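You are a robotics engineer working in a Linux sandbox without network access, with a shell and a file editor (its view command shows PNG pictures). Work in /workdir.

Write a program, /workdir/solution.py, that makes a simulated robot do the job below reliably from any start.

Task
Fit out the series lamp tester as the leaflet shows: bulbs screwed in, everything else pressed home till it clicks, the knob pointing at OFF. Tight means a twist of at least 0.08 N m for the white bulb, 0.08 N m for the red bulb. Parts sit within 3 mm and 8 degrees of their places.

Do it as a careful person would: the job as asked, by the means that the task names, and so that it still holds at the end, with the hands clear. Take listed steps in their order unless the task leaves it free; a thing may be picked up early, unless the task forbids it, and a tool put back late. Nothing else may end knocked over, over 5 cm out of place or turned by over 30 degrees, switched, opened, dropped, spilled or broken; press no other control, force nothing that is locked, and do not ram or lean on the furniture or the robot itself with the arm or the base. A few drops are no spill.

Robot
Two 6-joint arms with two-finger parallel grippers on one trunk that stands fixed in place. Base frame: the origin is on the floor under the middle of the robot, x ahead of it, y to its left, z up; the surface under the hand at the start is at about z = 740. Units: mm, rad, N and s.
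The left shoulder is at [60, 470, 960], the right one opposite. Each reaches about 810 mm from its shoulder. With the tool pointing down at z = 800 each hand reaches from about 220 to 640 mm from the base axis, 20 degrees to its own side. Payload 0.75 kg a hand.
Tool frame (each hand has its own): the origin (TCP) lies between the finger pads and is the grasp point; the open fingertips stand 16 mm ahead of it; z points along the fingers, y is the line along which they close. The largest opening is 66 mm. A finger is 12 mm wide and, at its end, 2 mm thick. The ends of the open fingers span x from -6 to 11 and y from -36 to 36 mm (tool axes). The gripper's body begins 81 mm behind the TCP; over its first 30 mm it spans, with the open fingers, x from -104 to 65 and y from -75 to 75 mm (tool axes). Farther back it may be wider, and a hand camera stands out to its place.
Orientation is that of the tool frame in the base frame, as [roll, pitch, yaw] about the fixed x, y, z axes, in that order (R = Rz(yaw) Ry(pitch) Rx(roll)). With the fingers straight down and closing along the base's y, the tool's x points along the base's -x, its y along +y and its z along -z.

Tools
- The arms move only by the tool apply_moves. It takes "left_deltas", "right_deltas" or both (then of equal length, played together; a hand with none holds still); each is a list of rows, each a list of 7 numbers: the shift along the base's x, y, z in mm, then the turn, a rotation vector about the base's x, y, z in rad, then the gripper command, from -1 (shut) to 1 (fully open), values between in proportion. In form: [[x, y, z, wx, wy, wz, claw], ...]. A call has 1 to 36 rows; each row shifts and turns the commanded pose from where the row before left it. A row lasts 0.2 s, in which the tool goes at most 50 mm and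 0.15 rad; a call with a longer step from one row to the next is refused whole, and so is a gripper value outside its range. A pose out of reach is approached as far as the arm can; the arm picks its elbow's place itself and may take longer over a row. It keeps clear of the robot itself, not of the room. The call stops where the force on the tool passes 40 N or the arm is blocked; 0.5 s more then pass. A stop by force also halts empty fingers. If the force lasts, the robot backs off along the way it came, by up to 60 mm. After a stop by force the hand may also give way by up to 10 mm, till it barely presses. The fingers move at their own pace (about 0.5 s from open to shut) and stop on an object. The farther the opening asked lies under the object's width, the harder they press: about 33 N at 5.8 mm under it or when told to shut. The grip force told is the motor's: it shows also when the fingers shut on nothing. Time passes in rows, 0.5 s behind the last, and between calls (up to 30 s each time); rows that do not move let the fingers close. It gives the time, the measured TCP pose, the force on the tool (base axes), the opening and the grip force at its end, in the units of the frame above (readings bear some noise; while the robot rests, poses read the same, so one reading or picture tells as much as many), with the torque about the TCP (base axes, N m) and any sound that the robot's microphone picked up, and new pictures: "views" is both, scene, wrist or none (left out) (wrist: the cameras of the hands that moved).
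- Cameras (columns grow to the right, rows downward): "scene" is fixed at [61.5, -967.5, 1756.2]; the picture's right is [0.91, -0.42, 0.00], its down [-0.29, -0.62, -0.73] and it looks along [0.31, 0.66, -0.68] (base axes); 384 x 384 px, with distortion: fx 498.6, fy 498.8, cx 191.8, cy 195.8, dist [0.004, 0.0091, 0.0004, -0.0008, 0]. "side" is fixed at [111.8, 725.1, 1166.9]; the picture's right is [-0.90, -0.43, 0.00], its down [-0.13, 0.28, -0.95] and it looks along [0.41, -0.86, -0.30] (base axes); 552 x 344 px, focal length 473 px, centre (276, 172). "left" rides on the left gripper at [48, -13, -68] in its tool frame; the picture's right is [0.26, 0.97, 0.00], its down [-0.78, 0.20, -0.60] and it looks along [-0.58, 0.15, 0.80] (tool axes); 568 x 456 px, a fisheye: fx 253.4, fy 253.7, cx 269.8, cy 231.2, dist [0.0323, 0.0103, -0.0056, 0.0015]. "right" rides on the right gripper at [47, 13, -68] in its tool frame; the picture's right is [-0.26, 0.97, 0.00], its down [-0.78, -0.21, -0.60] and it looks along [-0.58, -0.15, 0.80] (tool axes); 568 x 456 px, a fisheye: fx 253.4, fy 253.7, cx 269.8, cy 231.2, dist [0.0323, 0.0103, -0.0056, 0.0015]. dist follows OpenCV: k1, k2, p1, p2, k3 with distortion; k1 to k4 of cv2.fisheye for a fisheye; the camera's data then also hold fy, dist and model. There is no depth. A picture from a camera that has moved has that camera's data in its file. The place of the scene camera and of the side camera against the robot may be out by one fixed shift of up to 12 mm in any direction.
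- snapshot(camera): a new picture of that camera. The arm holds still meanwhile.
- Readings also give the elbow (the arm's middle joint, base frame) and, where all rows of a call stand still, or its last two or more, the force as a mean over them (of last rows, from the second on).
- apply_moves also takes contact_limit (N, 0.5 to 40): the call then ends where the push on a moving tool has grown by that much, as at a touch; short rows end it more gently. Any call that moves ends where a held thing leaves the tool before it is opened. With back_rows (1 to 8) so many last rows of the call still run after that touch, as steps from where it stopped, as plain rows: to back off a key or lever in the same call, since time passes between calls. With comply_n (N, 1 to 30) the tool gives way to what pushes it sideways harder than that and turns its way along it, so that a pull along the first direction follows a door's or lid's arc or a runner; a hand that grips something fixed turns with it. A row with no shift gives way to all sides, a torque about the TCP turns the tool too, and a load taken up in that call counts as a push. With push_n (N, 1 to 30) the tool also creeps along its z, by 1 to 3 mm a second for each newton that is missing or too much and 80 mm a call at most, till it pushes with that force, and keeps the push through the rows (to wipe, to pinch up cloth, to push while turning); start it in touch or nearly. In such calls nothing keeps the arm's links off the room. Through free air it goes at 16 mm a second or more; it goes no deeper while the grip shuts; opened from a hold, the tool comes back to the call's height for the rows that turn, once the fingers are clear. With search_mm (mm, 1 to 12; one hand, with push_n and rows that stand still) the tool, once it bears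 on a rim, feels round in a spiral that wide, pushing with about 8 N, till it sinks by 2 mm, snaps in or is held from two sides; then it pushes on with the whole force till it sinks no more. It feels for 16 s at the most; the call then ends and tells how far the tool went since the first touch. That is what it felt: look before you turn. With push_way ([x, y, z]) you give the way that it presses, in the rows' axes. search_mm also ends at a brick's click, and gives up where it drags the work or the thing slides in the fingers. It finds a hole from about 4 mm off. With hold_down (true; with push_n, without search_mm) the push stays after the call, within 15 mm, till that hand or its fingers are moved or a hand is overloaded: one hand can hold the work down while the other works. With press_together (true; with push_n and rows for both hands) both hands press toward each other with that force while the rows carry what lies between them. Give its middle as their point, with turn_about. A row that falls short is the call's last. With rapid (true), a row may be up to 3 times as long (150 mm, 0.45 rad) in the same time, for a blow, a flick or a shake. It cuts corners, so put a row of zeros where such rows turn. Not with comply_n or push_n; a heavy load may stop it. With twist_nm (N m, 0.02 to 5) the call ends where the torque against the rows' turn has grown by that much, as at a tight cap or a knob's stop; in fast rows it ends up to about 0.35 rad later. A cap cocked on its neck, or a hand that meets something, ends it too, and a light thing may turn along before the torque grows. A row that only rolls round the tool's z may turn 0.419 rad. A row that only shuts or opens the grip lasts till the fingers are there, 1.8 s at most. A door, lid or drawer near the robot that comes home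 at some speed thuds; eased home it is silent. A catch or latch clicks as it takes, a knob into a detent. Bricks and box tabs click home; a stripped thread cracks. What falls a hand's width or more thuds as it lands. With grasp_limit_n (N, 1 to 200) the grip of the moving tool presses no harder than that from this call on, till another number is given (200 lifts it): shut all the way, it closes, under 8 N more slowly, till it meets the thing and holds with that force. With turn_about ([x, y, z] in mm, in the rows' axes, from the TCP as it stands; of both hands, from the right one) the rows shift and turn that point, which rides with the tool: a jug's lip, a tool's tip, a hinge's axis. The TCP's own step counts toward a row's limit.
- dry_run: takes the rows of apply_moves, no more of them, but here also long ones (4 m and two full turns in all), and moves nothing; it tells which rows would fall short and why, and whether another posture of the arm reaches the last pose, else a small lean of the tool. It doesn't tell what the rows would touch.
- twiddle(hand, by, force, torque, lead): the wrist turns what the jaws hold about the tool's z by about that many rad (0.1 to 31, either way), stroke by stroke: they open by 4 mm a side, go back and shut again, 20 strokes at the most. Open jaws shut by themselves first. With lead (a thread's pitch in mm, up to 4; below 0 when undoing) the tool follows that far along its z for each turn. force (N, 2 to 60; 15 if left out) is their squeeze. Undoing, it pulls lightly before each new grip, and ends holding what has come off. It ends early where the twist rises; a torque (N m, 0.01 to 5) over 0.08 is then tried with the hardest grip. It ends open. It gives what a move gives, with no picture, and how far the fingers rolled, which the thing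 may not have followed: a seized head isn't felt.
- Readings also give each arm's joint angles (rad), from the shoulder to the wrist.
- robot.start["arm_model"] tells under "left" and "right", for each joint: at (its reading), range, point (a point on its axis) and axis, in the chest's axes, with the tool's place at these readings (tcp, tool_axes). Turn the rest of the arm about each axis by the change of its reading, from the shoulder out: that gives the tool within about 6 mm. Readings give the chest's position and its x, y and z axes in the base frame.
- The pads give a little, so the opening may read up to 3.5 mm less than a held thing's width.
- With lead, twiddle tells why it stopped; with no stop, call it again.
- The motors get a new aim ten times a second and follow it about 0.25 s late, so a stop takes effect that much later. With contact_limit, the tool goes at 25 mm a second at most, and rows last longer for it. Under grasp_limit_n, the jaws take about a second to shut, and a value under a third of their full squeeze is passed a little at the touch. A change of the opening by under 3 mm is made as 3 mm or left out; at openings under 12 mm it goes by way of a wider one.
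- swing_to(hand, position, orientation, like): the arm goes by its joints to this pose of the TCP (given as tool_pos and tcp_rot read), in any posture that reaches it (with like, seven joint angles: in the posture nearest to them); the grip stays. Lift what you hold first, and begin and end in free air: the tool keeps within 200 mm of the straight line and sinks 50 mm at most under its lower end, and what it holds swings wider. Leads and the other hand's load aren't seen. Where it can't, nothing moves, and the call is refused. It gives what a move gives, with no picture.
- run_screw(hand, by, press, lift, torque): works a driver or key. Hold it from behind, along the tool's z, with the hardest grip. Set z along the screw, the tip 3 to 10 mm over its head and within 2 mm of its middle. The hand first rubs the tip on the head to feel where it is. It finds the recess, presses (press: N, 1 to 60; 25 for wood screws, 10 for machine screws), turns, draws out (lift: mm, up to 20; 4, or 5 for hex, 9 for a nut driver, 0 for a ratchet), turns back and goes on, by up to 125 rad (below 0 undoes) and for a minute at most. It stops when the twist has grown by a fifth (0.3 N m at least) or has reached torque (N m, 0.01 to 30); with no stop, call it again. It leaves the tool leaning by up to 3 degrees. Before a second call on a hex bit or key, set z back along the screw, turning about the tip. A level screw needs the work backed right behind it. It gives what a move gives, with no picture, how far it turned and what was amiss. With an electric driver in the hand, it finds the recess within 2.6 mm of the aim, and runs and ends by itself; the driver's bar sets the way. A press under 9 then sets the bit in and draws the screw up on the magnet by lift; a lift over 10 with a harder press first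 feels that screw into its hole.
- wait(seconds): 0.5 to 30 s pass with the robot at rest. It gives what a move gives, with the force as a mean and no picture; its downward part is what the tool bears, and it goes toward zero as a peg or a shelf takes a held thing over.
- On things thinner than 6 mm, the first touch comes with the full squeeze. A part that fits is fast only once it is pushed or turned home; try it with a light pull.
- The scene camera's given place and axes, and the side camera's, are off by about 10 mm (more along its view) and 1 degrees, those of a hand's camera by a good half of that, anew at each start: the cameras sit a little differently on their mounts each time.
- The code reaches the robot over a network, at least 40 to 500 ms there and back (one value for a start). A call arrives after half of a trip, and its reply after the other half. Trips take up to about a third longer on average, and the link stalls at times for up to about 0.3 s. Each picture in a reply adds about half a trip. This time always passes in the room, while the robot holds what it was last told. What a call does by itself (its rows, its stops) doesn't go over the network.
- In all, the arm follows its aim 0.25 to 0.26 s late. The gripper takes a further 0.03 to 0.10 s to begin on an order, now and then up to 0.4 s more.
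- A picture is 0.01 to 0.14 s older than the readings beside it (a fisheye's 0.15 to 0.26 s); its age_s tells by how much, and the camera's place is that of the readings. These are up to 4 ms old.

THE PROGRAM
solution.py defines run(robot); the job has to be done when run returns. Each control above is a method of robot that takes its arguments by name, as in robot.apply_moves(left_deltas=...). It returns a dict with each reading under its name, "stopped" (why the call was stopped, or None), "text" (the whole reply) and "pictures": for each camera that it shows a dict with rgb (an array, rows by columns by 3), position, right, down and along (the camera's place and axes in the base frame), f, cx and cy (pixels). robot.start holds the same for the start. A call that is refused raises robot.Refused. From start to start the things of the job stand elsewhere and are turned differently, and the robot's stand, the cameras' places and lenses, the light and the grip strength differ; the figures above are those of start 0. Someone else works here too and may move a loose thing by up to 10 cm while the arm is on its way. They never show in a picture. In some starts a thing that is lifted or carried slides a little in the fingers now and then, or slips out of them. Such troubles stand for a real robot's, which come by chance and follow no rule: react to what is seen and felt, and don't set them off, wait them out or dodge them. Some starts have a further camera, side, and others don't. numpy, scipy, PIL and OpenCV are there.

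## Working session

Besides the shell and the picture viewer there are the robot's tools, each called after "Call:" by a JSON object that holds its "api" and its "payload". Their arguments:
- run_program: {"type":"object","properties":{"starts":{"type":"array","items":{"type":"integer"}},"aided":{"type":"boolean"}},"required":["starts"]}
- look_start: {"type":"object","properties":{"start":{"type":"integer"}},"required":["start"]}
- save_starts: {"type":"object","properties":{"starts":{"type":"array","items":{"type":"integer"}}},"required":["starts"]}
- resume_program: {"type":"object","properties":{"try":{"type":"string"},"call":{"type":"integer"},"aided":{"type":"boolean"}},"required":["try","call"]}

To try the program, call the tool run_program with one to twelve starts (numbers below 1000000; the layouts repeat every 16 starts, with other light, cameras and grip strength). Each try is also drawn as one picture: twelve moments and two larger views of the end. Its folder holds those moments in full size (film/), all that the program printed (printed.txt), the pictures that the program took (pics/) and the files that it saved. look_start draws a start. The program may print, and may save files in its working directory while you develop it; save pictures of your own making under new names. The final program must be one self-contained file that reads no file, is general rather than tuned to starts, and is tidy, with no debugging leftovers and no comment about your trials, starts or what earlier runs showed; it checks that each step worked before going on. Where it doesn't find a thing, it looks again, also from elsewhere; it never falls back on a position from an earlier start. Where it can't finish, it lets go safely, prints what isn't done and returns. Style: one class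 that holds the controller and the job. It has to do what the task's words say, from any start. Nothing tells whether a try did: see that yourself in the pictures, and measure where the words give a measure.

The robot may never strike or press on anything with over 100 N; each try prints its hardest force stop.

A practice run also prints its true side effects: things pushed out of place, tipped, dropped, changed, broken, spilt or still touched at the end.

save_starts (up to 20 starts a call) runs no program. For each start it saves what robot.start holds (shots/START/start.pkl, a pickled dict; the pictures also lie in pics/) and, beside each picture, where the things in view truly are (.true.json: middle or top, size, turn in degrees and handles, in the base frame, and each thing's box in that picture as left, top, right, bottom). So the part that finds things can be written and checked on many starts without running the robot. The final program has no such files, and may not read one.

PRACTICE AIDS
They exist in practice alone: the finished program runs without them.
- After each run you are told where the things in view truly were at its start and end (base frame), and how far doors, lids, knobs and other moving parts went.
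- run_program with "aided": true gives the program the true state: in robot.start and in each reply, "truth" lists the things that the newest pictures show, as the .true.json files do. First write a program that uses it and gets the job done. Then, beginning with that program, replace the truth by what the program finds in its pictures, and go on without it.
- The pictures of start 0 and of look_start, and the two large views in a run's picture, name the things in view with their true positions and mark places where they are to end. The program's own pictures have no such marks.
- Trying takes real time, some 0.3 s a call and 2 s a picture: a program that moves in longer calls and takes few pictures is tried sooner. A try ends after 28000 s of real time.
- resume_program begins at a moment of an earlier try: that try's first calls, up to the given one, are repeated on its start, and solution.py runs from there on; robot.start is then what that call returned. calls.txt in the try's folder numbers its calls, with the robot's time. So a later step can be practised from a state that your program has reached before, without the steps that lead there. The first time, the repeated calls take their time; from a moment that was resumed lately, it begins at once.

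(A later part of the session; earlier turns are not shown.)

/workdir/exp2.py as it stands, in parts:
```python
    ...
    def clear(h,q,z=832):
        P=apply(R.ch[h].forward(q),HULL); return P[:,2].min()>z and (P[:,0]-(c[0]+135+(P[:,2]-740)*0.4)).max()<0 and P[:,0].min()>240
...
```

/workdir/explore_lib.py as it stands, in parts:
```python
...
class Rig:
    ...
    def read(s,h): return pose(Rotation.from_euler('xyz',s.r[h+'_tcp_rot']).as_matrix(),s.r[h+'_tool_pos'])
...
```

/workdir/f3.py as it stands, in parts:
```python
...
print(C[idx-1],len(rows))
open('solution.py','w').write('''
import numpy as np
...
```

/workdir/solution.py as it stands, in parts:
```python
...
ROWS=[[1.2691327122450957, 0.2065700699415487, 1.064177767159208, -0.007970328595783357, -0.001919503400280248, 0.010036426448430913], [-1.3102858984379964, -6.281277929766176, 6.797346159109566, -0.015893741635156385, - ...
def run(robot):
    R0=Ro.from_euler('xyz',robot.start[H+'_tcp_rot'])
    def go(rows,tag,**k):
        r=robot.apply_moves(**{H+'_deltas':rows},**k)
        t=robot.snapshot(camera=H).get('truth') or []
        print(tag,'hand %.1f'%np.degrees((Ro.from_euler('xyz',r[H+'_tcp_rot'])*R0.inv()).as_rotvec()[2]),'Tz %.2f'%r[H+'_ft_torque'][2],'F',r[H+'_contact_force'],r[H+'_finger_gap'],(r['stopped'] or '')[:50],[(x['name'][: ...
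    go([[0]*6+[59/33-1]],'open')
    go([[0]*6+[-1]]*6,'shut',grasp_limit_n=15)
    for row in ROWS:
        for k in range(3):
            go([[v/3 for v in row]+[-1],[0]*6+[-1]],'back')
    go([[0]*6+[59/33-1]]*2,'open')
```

Call:
{"api": "resume_program", "payload": {"try": "046_start1032", "call": 708, "aided": true}}

```text
start 1032: the program ran to its end; ended at 1745 s after 48 calls; force stops 0; side effects: none; picture: runs/049_start1032/film.png
truly, at the start (base frame, mm): white bulb middle [609.0, 260.0, 769.0], turned -27.0 degrees; red bulb middle [699.0, 239.0, 762.0], turned -65.0 degrees; china fuse carrier middle [573.0, -261.0, 760.0], turned 162.0 degrees; china fuse carrier middle [493.0, -286.0, 760.0], turned -102.0 degrees; yellow test capacitor middle [445.0, 232.0, 761.0], turned 68.0 degrees; blue test capacitor middle [387.0, 202.0, 755.0], turned -178.0 degrees; green test capacitor middle [383.0, 128.0, 757.0], turned 108.0 degrees; black shorting link middle [512.0, -361.0, 755.0], turned 0.0 degrees; black shorting link middle [711.0, -321.0, 746.0], turned -84.0 degrees; black shorting link middle [681.0, -380.0, 755.0], turned 22.0 degrees; regulator knob middle [425.0, -339.0, 755.0], turned -71.0 degrees; orange neon lens middle [436.0, -268.0, 757.0], turned 91.0 degrees; series lamp tester middle [560.0, -15.0, 782.0], turned -90.0 degrees; tester job board middle [560.0, -15.0, 753.0], turned -90.0 degrees
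truly, at the end (base frame, mm): white bulb middle [611.0, 261.0, 768.0], turned -6.0 degrees; red bulb middle [611.0, 27.0, 832.0], turned -109.0 degrees; china fuse carrier middle [612.0, -128.0, 810.0], turned -89.0 degrees; china fuse carrier middle [611.0, -58.0, 810.0], turned 91.0 degrees; yellow test capacitor middle [513.0, 111.0, 815.0], turned 79.0 degrees; blue test capacitor middle [514.0, 61.0, 815.0], turned 98.0 degrees; green test capacitor middle [515.0, 6.0, 815.0], turned 151.0 degrees; black shorting link middle [549.0, -59.0, 810.0], turned 91.0 degrees; black shorting link middle [514.0, -59.0, 810.0], turned 91.0 degrees; black shorting link middle [479.0, -60.0, 810.0], turned 90.0 degrees; regulator knob middle [507.0, -132.0, 802.0], turned -91.0 degrees; orange neon lens middle [564.0, -16.0, 801.0], turned 41.0 degrees; series lamp tester middle [560.0, -13.0, 782.0], turned -89.0 degrees; tester job board middle [561.0, -15.0, 753.0], turned -90.0 degrees; tester leaflet middle [818.0, -46.0, 873.0], turned -86.0 degrees; blue work t-shirt middle [527.0, -512.0, 783.0], its own corners (two of the hem, then the upper outer ends) [[433.0, -520.0, 742.0], [537.0, -494.0, 742.0], [446.0, -637.0, 752.0], [459.0, -453.0, 741.0]], the middle of its top edge [636.0, -544.0, 744.0], 12% lying open
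open hand 0.0 Tz 0.02 F [1.2, -1.8, -2.3] 59.4  [('red b', -144.0), ('serie', -89.0)]
shut hand 0.1 Tz -0.13 F [4.7, -3.7, 0.4] 42.5  [('red b', -144.0), ('serie', -89.0)]
back hand 0.1 Tz -0.15 F [4.5, -3.0, 0.2] 42.5  [('red b', -144.0), ('serie', -89.0)]
back hand 0.1 Tz -0.08 F [3.6, -3.5, -0.1] 42.5  [('red b', -144.0), ('serie', -89.0)]
back hand 0.2 Tz -0.07 F [0.9, -1.3, -0.2] 42.5  [('red b', -144.0), ('serie', -89.0)]
back hand 2.1 Tz -0.18 F [1.5, -1.4, 0.7] 42.3  [('red b', -142.0), ('serie', -89.0)]
back hand 3.8 Tz -0.21 F [-1.5, 2.2, -0.6] 42.3  [('red b', -141.0), ('serie', -89.0)]
back hand 6.4 Tz -0.15 F [0.8, 0.0, -4.5] 42.3  [('red b', -138.0), ('serie', -89.0)]
back hand 7.8 Tz -0.18 F [-2.7, 1.8, -0.4] 42.3  [('red b', -137.0), ('serie', -89.0)]
back hand 9.9 Tz -0.17 F [-6.4, 7.2, 0.0] 42.3  [('red b', -134.0), ('serie', -89.0)]
back hand 12.2 Tz -0.15 F [-9.8, 9.4, 3.4] 42.3  [('red b', -132.0), ('serie', -89.0)]
back hand 13.9 Tz -0.17 F [-10.5, 9.7, 3.1] 42.3  [('red b', -130.0), ('serie', -89.0)]
back hand 16.1 Tz -0.13 F [-11.7, 10.8, 2.4] 42.3  [('red b', -128.0), ('serie', -89.0)]
back hand 17.9 Tz -0.15 F [-11.7, 10.5, 4.0] 42.3  [('red b', -126.0), ('serie', -89.0)]
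back hand 20.0 Tz -0.10 F [-7.8, 8.5, 1.0] 42.3  [('red b', -124.0), ('serie', -89.0)]
back hand 21.9 Tz -0.10 F [-10.1, 9.2, 1.2] 42.3  [('red b', -122.0), ('serie', -89.0)]
back hand 23.9 Tz -0.08 F [-7.6, 7.2, 2.4] 42.3  [('red b', -120.0), ('serie', -89.0)]
back hand 25.5 Tz -0.11 F [-8.5, 8.0, 1.4] 42.3  [('red b', -119.0), ('serie', -89.0)]
back hand 27.6 Tz -0.10 F [-8.0, 7.2, 1.7] 42.3  [('red b', -117.0), ('serie', -89.0)]
back hand 29.8 Tz -0.09 F [-9.7, 8.7, 3.1] 42.3  [('red b', -114.0), ('serie', -89.0)]
back hand 31.6 Tz -0.07 F [-9.5, 9.5, 1.2] 42.3  [('red b', -112.0), ('serie', -89.0)]
back hand 33.4 Tz -0.12 F [-10.5, 9.2, 1.7] 42.3  [('red b', -111.0), ('serie', -89.0)]
back hand 35.4 Tz -0.10 F [-8.6, 8.1, 0.0] 42.3  [('red b', -109.0), ('serie', -89.0)]
open hand 35.8 Tz 0.06 F [-2.3, 1.7, 1.1] 59.2  [('red b', -109.0), ('serie', -89.0)]
```

```bash
cd /workdir && python3 - <<'EOF'
s=open('solution.py').read()
head=s[:s.index("    go([[0]*6+[59/33-1]],'open')")]
head=head.replace("print(tag,'hand","OUT.append((tag,round(np.degrees((Ro.from_euler('xyz',r[H+'_tcp_rot'])*R0.inv()).as_rotvec()[2])),r[H+'_ft_torque'][2],*[int(x['yaw']) for x in t if 'bulb' in x['name'] and x['centre'][2]>825 or 'series' in x['name']])); 0 and print(tag,'hand").replace("def run(robot):","OUT=[]\ndef run(robot):")
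open('solution.py','w').write(head+'''
    def sweep(sign,rows,claw,tag):
        for row in rows:
            for k in range(2):
                go([[sign*v/2 for v in row]+[claw],[0]*6+[claw]],tag)
        print(tag,' '.join('%d:%.2f(%d,%d)'%o[1:] for o in OUT if len(o)==5)); OUT.clear()
    O=59/33-1
    sweep(1,ROWS,O,'air back')
    sweep(-1,ROWS[::-1],O,'air fwd')
    sweep(1,ROWS[:2],O,'air back')
    go([[0]*6+[-1]]*6,'shut',grasp_limit_n=15)
    sweep(-1,ROWS[:2][::-1],-1,'held fwd')
    sweep(1,ROWS,-1,'held back')
    sweep(-1,ROWS[::-1],-1,'held fwd')
    go([[0]*6+[O]]*2,'open')
    sweep(1,ROWS[:2],O,'air back')
    go([[0]*6+[-1]]*6,'shut',grasp_limit_n=15)
    sweep(-1,ROWS[:2][::-1],-1,'held fwd')
    go([[0]*6+[O]]*2,'open'); print(OUT)
''')
EOF
```

```text
(no output)
```

Call:
{"api": "resume_program", "payload": {"try": "046_start1032", "call": 708, "aided": true}}

```text
start 1032: the program ran to its end; ended at 1843 s after 152 calls; force stops 0; side effects: none; picture: runs/050_start1032/film.png
truly, at the start (base frame, mm): white bulb middle [609.0, 260.0, 769.0], turned -27.0 degrees; red bulb middle [699.0, 239.0, 762.0], turned -65.0 degrees; china fuse carrier middle [573.0, -261.0, 760.0], turned 162.0 degrees; china fuse carrier middle [493.0, -286.0, 760.0], turned -102.0 degrees; yellow test capacitor middle [445.0, 232.0, 761.0], turned 68.0 degrees; blue test capacitor middle [387.0, 202.0, 755.0], turned -178.0 degrees; green test capacitor middle [383.0, 128.0, 757.0], turned 108.0 degrees; black shorting link middle [512.0, -361.0, 755.0], turned 0.0 degrees; black shorting link middle [711.0, -321.0, 746.0], turned -84.0 degrees; black shorting link middle [681.0, -380.0, 755.0], turned 22.0 degrees; regulator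 knob middle [425.0, -339.0, 755.0], turned -71.0 degrees; orange neon lens middle [436.0, -268.0, 757.0], turned 91.0 degrees; series lamp tester middle [560.0, -15.0, 782.0], turned -90.0 degrees; tester job board middle [560.0, -15.0, 753.0], turned -90.0 degrees
truly, at the end (base frame, mm): white bulb middle [611.0, 261.0, 768.0], turned -4.0 degrees; red bulb middle [611.0, 28.0, 831.0], turned -144.0 degrees; china fuse carrier middle [612.0, -127.0, 810.0], turned -89.0 degrees; china fuse carrier middle [611.0, -57.0, 810.0], turned 91.0 degrees; yellow test capacitor middle [513.0, 111.0, 815.0], turned 79.0 degrees; blue test capacitor middle [513.0, 61.0, 815.0], turned 98.0 degrees; green test capacitor middle [514.0, 6.0, 815.0], turned 151.0 degrees; black shorting link middle [548.0, -58.0, 810.0], turned 91.0 degrees; black shorting link middle [513.0, -59.0, 810.0], turned 91.0 degrees; black shorting link middle [478.0, -60.0, 810.0], turned 90.0 degrees; regulator knob middle [507.0, -132.0, 802.0], turned -91.0 degrees; orange neon lens middle [564.0, -16.0, 801.0], turned 41.0 degrees; series lamp tester middle [560.0, -13.0, 782.0], turned -89.0 degrees; tester job board middle [561.0, -15.0, 753.0], turned -90.0 degrees; tester leaflet middle [818.0, -46.0, 873.0], turned -86.0 degrees; blue work t-shirt middle [527.0, -512.0, 783.0], its own corners (two of the hem, then the upper outer ends) [[433.0, -520.0, 742.0], [537.0, -494.0, 742.0], [446.0, -637.0, 752.0], [459.0, -453.0, 741.0]], the middle of its top edge [636.0, -544.0, 744.0], 12% lying open
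air back 0:-0.02(-144,-89) 0:-0.01(-144,-89) 4:-0.01(-144,-89) 6:-0.03(-144,-89) 9:-0.06(-144,-89) 12:-0.03(-144,-89) 15:-0.04(-144,-89) 18:-0.01(-144,-89) 21:-0.06(-144,-89) 24:-0.06(-144,-89) 27:-0.04(-144,-89) 30:-0.06(-144,-89) 33:-0.06(-144,-89) 36:-0.04(-144,-89)
air fwd 33:0.05(-144,-89) 30:0.09(-144,-89) 27:0.05(-144,-89) 24:0.06(-144,-89) 21:0.07(-144,-89) 18:0.06(-144,-89) 15:0.03(-144,-89) 12:0.06(-144,-89) 9:0.07(-144,-89) 6:0.03(-144,-89) 4:0.03(-144,-89) 1:0.01(-144,-89) 0:0.02(-144,-89) 0:0.06(-144,-89)
air back 0:0.04(-144,-89) 1:-0.03(-144,-89) 3:0.00(-144,-89) 6:-0.04(-144,-89)
held fwd 6:0.01(-144,-89) 4:0.29(-145,-89) 1:0.42(-145,-89) 1:0.35(-145,-89) 0:0.36(-145,-89)
held back 1:0.01(-144,-89) 1:-0.16(-144,-89) 3:-0.16(-142,-89) 6:-0.15(-139,-89) 9:-0.21(-137,-89) 12:-0.19(-134,-89) 15:-0.15(-131,-89) 18:-0.15(-128,-89) 21:-0.14(-125,-89) 24:-0.13(-122,-89) 26:-0.09(-119,-89) 29:-0.09(-116,-89) 33:-0.07(-113,-89) 36:-0.10(-110,-89)
held fwd 33:0.18(-112,-89) 30:0.16(-115,-89) 28:0.11(-118,-89) 24:0.14(-121,-89) 22:0.19(-124,-89) 18:0.13(-127,-89) 16:0.12(-130,-89) 13:0.13(-132,-89) 9:0.19(-136,-89) 7:0.17(-139,-89) 3:0.16(-142,-89) 1:0.29(-144,-89) 0:0.31(-144,-89) 0:-0.03(-144,-89)
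air back 0:0.02(-144,-89) 0:-0.04(-144,-89) 1:-0.06(-144,-89) 4:-0.02(-144,-89) 6:-0.04(-144,-89)
held fwd 6:0.03(-144,-89) 4:0.27(-144,-89) 1:0.41(-144,-89) 1:0.01(-144,-89) 1:0.37(-144,-89)
[('open', 0, 0.03, -144, -89)]
```

```bash
cd /workdir && cp final_047.py solution.py && cmp solution.py runs/048_start139/solution.py && echo same
```

```text
same
```

Call:
{"api": "run_program", "payload": {"starts": [108,109,110,111,112,113,114,115]}}

```text
start 108: the program ran to its end; ended at 1741 s after 788 calls; force stops 0; side effects: none; picture: runs/051_start108/film.png
truly, at the start (base frame, mm): white bulb middle [585.0, 360.0, 786.0], turned -90.0 degrees; red bulb middle [521.0, 452.0, 769.0], turned -165.0 degrees; china fuse carrier middle [418.0, -236.0, 757.0], turned -90.0 degrees; china fuse carrier middle [579.0, -208.0, 760.0], turned -57.0 degrees; yellow test capacitor middle [360.0, 507.0, 752.0], turned -146.0 degrees; blue test capacitor middle [351.0, 422.0, 755.0], turned -176.0 degrees; green test capacitor middle [277.0, 402.0, 758.0], turned 146.0 degrees; black shorting link middle [524.0, -120.0, 755.0], turned 51.0 degrees; black shorting link middle [635.0, -232.0, 749.0], turned 18.0 degrees; black shorting link middle [389.0, -127.0, 755.0], turned 45.0 degrees; regulator knob middle [485.0, -170.0, 758.0], turned -90.0 degrees; orange neon lens middle [630.0, -178.0, 757.0], turned 110.0 degrees; series lamp tester middle [510.0, 135.0, 782.0], turned -90.0 degrees; tester job board middle [510.0, 135.0, 753.0], turned -90.0 degrees; blue work t-shirt middle [477.0, -362.0, 784.0], its own corners (two of the hem, then the upper outer ends) [[383.0, -370.0, 743.0], [487.0, -344.0, 742.0], [396.0, -487.0, 752.0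], [409.0, -303.0, 741.0]], the middle of its top edge [586.0, -394.0, 744.0], 12% lying open
truly, at the end (base frame, mm): white bulb middle [559.0, 252.0, 831.0], turned -138.0 degrees; red bulb middle [561.0, 177.0, 831.0], turned 69.0 degrees; china fuse carrier middle [561.0, 22.0, 810.0], turned 91.0 degrees; china fuse carrier middle [560.0, 92.0, 810.0], turned 91.0 degrees; yellow test capacitor middle [462.0, 260.0, 815.0], turned 91.0 degrees; blue test capacitor middle [463.0, 210.0, 815.0], turned 28.0 degrees; green test capacitor middle [464.0, 155.0, 816.0], turned 122.0 degrees; black shorting link middle [463.0, 90.0, 810.0], turned 90.0 degrees; black shorting link middle [428.0, 90.0, 810.0], turned 90.0 degrees; black shorting link middle [498.0, 91.0, 810.0], turned 91.0 degrees; regulator knob middle [456.0, 17.0, 802.0], turned -90.0 degrees; orange neon lens middle [513.0, 133.0, 801.0], turned 74.0 degrees; blue work t-shirt middle [477.0, -362.0, 784.0], its own corners (two of the hem, then the upper outer ends) [[383.0, -370.0, 743.0], [487.0, -344.0, 742.0], [396.0, -487.0, 752.0], [409.0, -303.0, 741.0]], the middle of its top edge [586.0, -394.0, 744.0], 12% lying open; dark running coil middle [465.0, -570.0, 774.0], turned 0.0 degrees
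The tester is fitted out.

start 109: the program ran to its end; ended at 1786 s after 781 calls; force stops 0; side effects: none; picture: runs/051_start109/film.png
truly, at the start (base frame, mm): white bulb middle [585.0, 310.0, 786.0], turned -90.0 degrees; red bulb middle [614.0, 361.0, 768.0], turned -107.0 degrees; china fuse carrier middle [647.0, -158.0, 758.0], turned 0.0 degrees; china fuse carrier middle [395.0, -176.0, 760.0], turned 177.0 degrees; yellow test capacitor middle [316.0, 215.0, 752.0], turned 22.0 degrees; blue test capacitor middle [430.0, 337.0, 764.0], turned -109.0 degrees; green test capacitor middle [401.0, 412.0, 766.0], turned -30.0 degrees; black shorting link middle [559.0, -177.0, 755.0], turned 3.0 degrees; black shorting link middle [535.0, -252.0, 755.0], turned 157.0 degrees; black shorting link middle [485.0, -176.0, 755.0], turned -100.0 degrees; regulator knob middle [477.0, -266.0, 758.0], turned 100.0 degrees; orange neon lens middle [427.0, -247.0, 757.0], turned -97.0 degrees; series lamp tester middle [510.0, 85.0, 782.0], turned -90.0 degrees; tester job board middle [510.0, 85.0, 753.0], turned -90.0 degrees
truly, at the end (base frame, mm): white bulb middle [557.0, 202.0, 831.0], turned -89.0 degrees; red bulb middle [559.0, 127.0, 831.0], turned 134.0 degrees; china fuse carrier middle [560.0, -28.0, 810.0], turned 91.0 degrees; china fuse carrier middle [558.0, 42.0, 810.0], turned 91.0 degrees; yellow test capacitor middle [460.0, 210.0, 815.0], turned 94.0 degrees; blue test capacitor middle [460.0, 160.0, 815.0], turned -176.0 degrees; green test capacitor middle [462.0, 105.0, 815.0], turned 64.0 degrees; black shorting link middle [496.0, 41.0, 810.0], turned 91.0 degrees; black shorting link middle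 [461.0, 40.0, 810.0], turned 91.0 degrees; black shorting link middle [426.0, 39.0, 810.0], turned 91.0 degrees; regulator knob middle [455.0, -33.0, 802.0], turned -90.0 degrees; orange neon lens middle [511.0, 83.0, 801.0], turned -26.0 degrees; blue work t-shirt middle [477.0, -412.0, 784.0], its own corners (two of the hem, then the upper outer ends) [[384.0, -420.0, 743.0], [487.0, -394.0, 742.0], [396.0, -537.0, 752.0], [409.0, -353.0, 741.0]], the middle of its top edge [586.0, -443.0, 744.0], 12% lying open
The tester is fitted out.

start 110: the program ran to its end; ended at 1874 s after 821 calls; force stops 0; side effects: none; picture: runs/051_start110/film.png
truly, at the start (base frame, mm): white bulb middle [567.0, 397.0, 768.0], turned 59.0 degrees; red bulb middle [532.0, 468.0, 768.0], turned 82.0 degrees; china fuse carrier middle [435.0, -87.0, 763.0], turned -180.0 degrees; china fuse carrier middle [633.0, -241.0, 757.0], turned -90.0 degrees; yellow test capacitor middle [323.0, 277.0, 752.0], turned -150.0 degrees; blue test capacitor middle [354.0, 407.0, 755.0], turned 93.0 degrees; green test capacitor middle [404.0, 383.0, 767.0], turned 144.0 degrees; black shorting link middle [522.0, -142.0, 755.0], turned 86.0 degrees; black shorting link middle [438.0, -178.0, 755.0], turned 52.0 degrees; black shorting link middle [376.0, -145.0, 750.0], turned -85.0 degrees; regulator knob middle [500.0, -213.0, 758.0], turned -141.0 degrees; orange neon lens middle [388.0, -201.0, 757.0], turned -34.0 degrees; blue work t-shirt middle [477.0, -362.0, 784.0], its own corners (two of the hem, then the upper outer ends) [[384.0, -370.0, 743.0], [487.0, -344.0, 742.0], [396.0, -487.0, 752.0], [409.0, -303.0, 741.0]], the middle of its top edge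 [586.0, -393.0, 744.0], 12% lying open; series lamp tester middle [510.0, 135.0, 782.0], turned -90.0 degrees; tester job board middle [510.0, 135.0, 753.0], turned -90.0 degrees
truly, at the end (base frame, mm): white bulb middle [563.0, 250.0, 831.0], turned 51.0 degrees; red bulb middle [563.0, 175.0, 831.0], turned -47.0 degrees; china fuse carrier middle [561.0, 90.0, 810.0], turned -90.0 degrees; china fuse carrier middle [561.0, 20.0, 810.0], turned -90.0 degrees; yellow test capacitor middle [465.0, 260.0, 815.0], turned 76.0 degrees; blue test capacitor middle [466.0, 210.0, 815.0], turned 55.0 degrees; green test capacitor middle [466.0, 155.0, 815.0], turned 58.0 degrees; black shorting link middle [464.0, 90.0, 810.0], turned 89.0 degrees; black shorting link middle [429.0, 90.0, 810.0], turned 90.0 degrees; black shorting link middle [499.0, 90.0, 810.0], turned 90.0 degrees; regulator knob middle [456.0, 17.0, 802.0], turned -88.0 degrees; orange neon lens middle [515.0, 132.0, 801.0], turned -122.0 degrees; blue work t-shirt middle [477.0, -362.0, 784.0], its own corners (two of the hem, then the upper outer ends) [[384.0, -370.0, 743.0], [487.0, -344.0, 742.0], [396.0, -487.0, 752.0], [409.0, -303.0, 741.0]], the middle of its top edge [586.0, -393.0, 744.0], 12% lying open; dark running coil middle [465.0, -570.0, 774.0], turned 0.0 degrees; bright starting coil middle [535.0, -570.0, 774.0], turned 0.0 degrees
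The tester is fitted out.

start 111: the program ran to its end; ended at 1616 s after 765 calls; force stops 0; side effects: none; picture: runs/051_start111/film.png
truly, at the start (base frame, mm): white bulb middle [585.0, 160.0, 786.0], turned -90.0 degrees; red bulb middle [545.0, 221.0, 768.0], turned -31.0 degrees; china fuse carrier middle [666.0, -296.0, 757.0], turned 17.0 degrees; china fuse carrier middle [527.0, -414.0, 760.0], turned -83.0 degrees; yellow test capacitor middle [316.0, 135.0, 752.0], turned 148.0 degrees; blue test capacitor middle [367.0, 142.0, 760.0], turned 130.0 degrees; green test capacitor middle [332.0, 242.0, 757.0], turned -120.0 degrees; black shorting link middle [457.0, -431.0, 754.0], turned -75.0 degrees; black shorting link middle [363.0, -301.0, 750.0], turned 40.0 degrees; black shorting link middle [509.0, -328.0, 755.0], turned 116.0 degrees; regulator knob middle [416.0, -349.0, 758.0], turned 12.0 degrees; orange neon lens middle [585.0, -330.0, 757.0], turned -23.0 degrees; series lamp tester middle [510.0, -65.0, 782.0], turned -90.0 degrees; tester job board middle [510.0, -65.0, 753.0], turned -90.0 degrees
truly, at the end (base frame, mm): white bulb middle [559.0, 53.0, 831.0], turned -89.0 degrees; red bulb middle [560.0, -22.0, 831.0], turned 131.0 degrees; china fuse carrier middle [561.0, -177.0, 810.0], turned 91.0 degrees; china fuse carrier middle [560.0, -107.0, 810.0], turned -89.0 degrees; yellow test capacitor middle [462.0, 61.0, 815.0], turned 166.0 degrees; blue test capacitor middle [462.0, 11.0, 815.0], turned 73.0 degrees; green test capacitor middle [463.0, -44.0, 815.0], turned 90.0 degrees; black shorting link middle [428.0, -109.0, 810.0], turned 90.0 degrees; black shorting link middle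 [498.0, -108.0, 810.0], turned 91.0 degrees; black shorting link middle [463.0, -109.0, 810.0], turned 90.0 degrees; regulator knob middle [456.0, -182.0, 802.0], turned -90.0 degrees; orange neon lens middle [513.0, -66.0, 801.0], turned 29.0 degrees; blue work t-shirt middle [477.0, -560.0, 780.0], its own corners (two of the hem, then the upper outer ends) [[383.0, -570.0, 742.0], [487.0, -544.0, 742.0], [397.0, -688.0, 752.0], [409.0, -503.0, 741.0]], the middle of its top edge [586.0, -594.0, 744.0], 12% lying open
The tester is fitted out.

start 112: the program ran to its end; ended at 1932 s after 861 calls; force stops 0; side effects: none; picture: runs/051_start112/film.png
truly, at the start (base frame, mm): white bulb middle [590.0, 219.0, 769.0], turned 25.0 degrees; red bulb middle [674.0, 241.0, 768.0], turned 176.0 degrees; china fuse carrier middle [670.0, -437.0, 757.0], turned -90.0 degrees; china fuse carrier middle [630.0, -365.0, 768.0], turned -90.0 degrees; yellow test capacitor middle [476.0, 186.0, 762.0], turned -76.0 degrees; blue test capacitor middle [415.0, 66.0, 760.0], turned 128.0 degrees; green test capacitor middle [389.0, 131.0, 757.0], turned 4.0 degrees; black shorting link middle [625.0, -310.0, 768.0], turned 12.0 degrees; black shorting link middle [444.0, -431.0, 753.0], turned -1.0 degrees; black shorting link middle [598.0, -407.0, 755.0], turned 175.0 degrees; regulator knob middle [501.0, -359.0, 758.0], turned -144.0 degrees; orange neon lens middle [526.0, -438.0, 748.0], turned 96.0 degrees; series lamp tester middle [560.0, -65.0, 782.0], turned -90.0 degrees; tester job board middle [560.0, -65.0, 753.0], turned -90.0 degrees
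truly, at the end (base frame, mm): white bulb middle [609.0, 50.0, 831.0], turned 128.0 degrees; red bulb middle [610.0, -25.0, 831.0], turned -137.0 degrees; china fuse carrier middle [609.0, -180.0, 810.0], turned -90.0 degrees; china fuse carrier middle [609.0, -110.0, 810.0], turned -90.0 degrees; yellow test capacitor middle [512.0, 59.0, 815.0], turned -48.0 degrees; blue test capacitor middle [512.0, 9.0, 815.0], turned 98.0 degrees; green test capacitor middle [513.0, -46.0, 815.0], turned 112.0 degrees; black shorting link middle [546.0, -111.0, 810.0], turned 91.0 degrees; black shorting link middle [476.0, -111.0, 810.0], turned 90.0 degrees; black shorting link middle [511.0, -111.0, 810.0], turned 90.0 degrees; regulator knob middle [504.0, -184.0, 802.0], turned -91.0 degrees; orange neon lens middle [562.0, -69.0, 801.0], turned 179.0 degrees; blue work t-shirt middle [528.0, -560.0, 780.0], its own corners (two of the hem, then the upper outer ends) [[434.0, -570.0, 743.0], [537.0, -544.0, 742.0], [448.0, -689.0, 752.0], [459.0, -503.0, 741.0]], the middle of its top edge [636.0, -593.0, 744.0], 12% lying open
The tester is fitted out.

start 113: the program ran to its end; ended at 1405 s after 648 calls; force stops 0; side effects: none; picture: runs/051_start113/film.png
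truly, at the start (base frame, mm): white bulb middle [721.0, 347.0, 760.0], turned -145.0 degrees; red bulb middle [729.0, 464.0, 760.0], turned 144.0 degrees; china fuse carrier middle [589.0, -275.0, 760.0], turned -105.0 degrees; china fuse carrier middle [575.0, -180.0, 760.0], turned 70.0 degrees; yellow test capacitor middle [362.0, 228.0, 752.0], turned 73.0 degrees; blue test capacitor middle [328.0, 353.0, 755.0], turned -57.0 degrees; green test capacitor middle [508.0, 439.0, 766.0], turned 57.0 degrees; black shorting link middle [469.0, -187.0, 755.0], turned -25.0 degrees; black shorting link middle [518.0, -240.0, 755.0], turned -160.0 degrees; black shorting link middle [653.0, -157.0, 746.0], turned 16.0 degrees; regulator knob middle [422.0, -264.0, 758.0], turned -64.0 degrees; orange neon lens middle [420.0, -220.0, 757.0], turned -90.0 degrees; series lamp tester middle [510.0, 85.0, 782.0], turned -90.0 degrees; tester job board middle [510.0, 85.0, 753.0], turned -90.0 degrees; blue work t-shirt middle [477.0, -412.0, 784.0], its own corners (two of the hem, then the upper outer ends) [[384.0, -420.0, 743.0], [487.0, -394.0, 742.0], [396.0, -537.0, 752.0], [409.0, -353.0, 741.0]], the middle of its top edge [586.0, -443.0, 744.0], 12% lying open
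truly, at the end (base frame, mm): white bulb middle [561.0, 201.0, 831.0], turned 167.0 degrees; red bulb middle [561.0, 126.0, 831.0], turned 62.0 degrees; china fuse carrier middle [559.0, 41.0, 810.0], turned -90.0 degrees; china fuse carrier middle [561.0, -29.0, 810.0], turned -90.0 degrees; yellow test capacitor middle [464.0, 210.0, 815.0], turned 44.0 degrees; blue test capacitor middle [464.0, 160.0, 815.0], turned 48.0 degrees; green test capacitor middle [464.0, 105.0, 815.0], turned -112.0 degrees; black shorting link middle [463.0, 40.0, 810.0], turned 90.0 degrees; black shorting link middle [498.0, 40.0, 810.0], turned 91.0 degrees; black shorting link middle [428.0, 40.0, 810.0], turned 91.0 degrees; regulator knob middle [455.0, -33.0, 802.0], turned -93.0 degrees; orange neon lens middle [514.0, 82.0, 801.0], turned -38.0 degrees; blue work t-shirt middle [477.0, -412.0, 784.0], its own corners (two of the hem, then the upper outer ends) [[384.0, -420.0, 743.0], [487.0, -394.0, 742.0], [396.0, -537.0, 752.0], [409.0, -353.0, 741.0]], the middle of its top edge [586.0, -443.0, 744.0], 12% lying open
The tester is fitted out.

start 114: the program ran to its end; ended at 1594 s after 798 calls; force stops 0; side effects: none; picture: runs/051_start114/film.png
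truly, at the start (base frame, mm): white bulb middle [681.0, 154.0, 759.0], turned -28.0 degrees; red bulb middle [613.0, 267.0, 768.0], turned -144.0 degrees; china fuse carrier middle [651.0, -351.0, 757.0], turned 0.0 degrees; china fuse carrier middle [542.0, -368.0, 763.0], turned -175.0 degrees; yellow test capacitor middle [328.0, 87.0, 752.0], turned 55.0 degrees; blue test capacitor middle [507.0, 160.0, 764.0], turned -59.0 degrees; green test capacitor middle [290.0, 262.0, 758.0], turned 6.0 degrees; black shorting link middle [606.0, -429.0, 754.0], turned 1.0 degrees; black shorting link middle [358.0, -419.0, 746.0], turned 105.0 degrees; black shorting link middle [370.0, -354.0, 751.0], turned 46.0 degrees; regulator knob middle [440.0, -438.0, 754.0], turned -90.0 degrees; orange neon lens middle [526.0, -455.0, 748.0], turned -150.0 degrees; series lamp tester middle [510.0, -65.0, 782.0], turned -90.0 degrees; tester job board middle [510.0, -65.0, 753.0], turned -90.0 degrees
truly, at the end (base frame, mm): white bulb middle [560.0, 51.0, 831.0], turned -2.0 degrees; red bulb middle [561.0, -24.0, 831.0], turned 122.0 degrees; china fuse carrier middle [561.0, -179.0, 810.0], turned -90.0 degrees; china fuse carrier middle [560.0, -109.0, 810.0], turned -90.0 degrees; yellow test capacitor middle [463.0, 60.0, 815.0], turned 83.0 degrees; blue test capacitor middle [463.0, 11.0, 815.0], turned 121.0 degrees; green test capacitor middle [464.0, -44.0, 815.0], turned 102.0 degrees; black shorting link middle [427.0, -110.0, 810.0], turned 91.0 degrees; black shorting link middle [497.0, -109.0, 810.0], turned 92.0 degrees; black shorting link middle [462.0, -109.0, 810.0], turned 90.0 degrees; regulator knob middle [455.0, -182.0, 802.0], turned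 -91.0 degrees; orange neon lens middle [513.0, -67.0, 801.0], turned 140.0 degrees; blue work t-shirt middle [478.0, -562.0, 782.0], its own corners (two of the hem, then the upper outer ends) [[383.0, -570.0, 743.0], [487.0, -544.0, 742.0], [396.0, -687.0, 752.0], [409.0, -503.0, 741.0]], the middle of its top edge [586.0, -594.0, 744.0], 12% lying open
The tester is fitted out.

start 115: the program ran to its end; ended at 1785 s after 797 calls; force stops 0; side effects: none; picture: runs/051_start115/film.png
truly, at the start (base frame, mm): white bulb middle [585.0, 310.0, 786.0], turned -90.0 degrees; red bulb middle [676.0, 488.0, 760.0], turned -93.0 degrees; china fuse carrier middle [664.0, -146.0, 757.0], turned 18.0 degrees; china fuse carrier middle [516.0, -213.0, 760.0], turned 127.0 degrees; yellow test capacitor middle [324.0, 317.0, 752.0], turned -119.0 degrees; blue test capacitor middle [319.0, 233.0, 755.0], turned -86.0 degrees; green test capacitor middle [535.0, 416.0, 767.0], turned 28.0 degrees; black shorting link middle [581.0, -247.0, 755.0], turned 87.0 degrees; black shorting link middle [650.0, -207.0, 751.0], turned 11.0 degrees; black shorting link middle [387.0, -171.0, 755.0], turned -2.0 degrees; regulator knob middle [407.0, -287.0, 754.0], turned 97.0 degrees; orange neon lens middle [518.0, -312.0, 750.0], turned 116.0 degrees; series lamp tester middle [510.0, 85.0, 782.0], turned -90.0 degrees; tester job board middle [510.0, 85.0, 753.0], turned -90.0 degrees
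truly, at the end (base frame, mm): white bulb middle [561.0, 201.0, 831.0], turned -104.0 degrees; red bulb middle [562.0, 126.0, 831.0], turned 173.0 degrees; china fuse carrier middle [561.0, -29.0, 810.0], turned 90.0 degrees; china fuse carrier middle [560.0, 41.0, 810.0], turned 90.0 degrees; yellow test capacitor middle [464.0, 210.0, 815.0], turned 70.0 degrees; blue test capacitor middle [464.0, 160.0, 815.0], turned 62.0 degrees; green test capacitor middle [465.0, 105.0, 815.0], turned 25.0 degrees; black shorting link middle [463.0, 40.0, 810.0], turned 89.0 degrees; black shorting link middle [428.0, 40.0, 810.0], turned 91.0 degrees; black shorting link middle [498.0, 40.0, 810.0], turned 91.0 degrees; regulator knob middle [456.0, -33.0, 802.0], turned -90.0 degrees; orange neon lens middle [514.0, 82.0, 801.0], turned 117.0 degrees; blue work t-shirt middle [477.0, -412.0, 784.0], its own corners (two of the hem, then the upper outer ends) [[383.0, -420.0, 743.0], [487.0, -394.0, 742.0], [396.0, -537.0, 752.0], [409.0, -353.0, 741.0]], the middle of its top edge [586.0, -444.0, 744.0], 12% lying open
The tester is fitted out.
```

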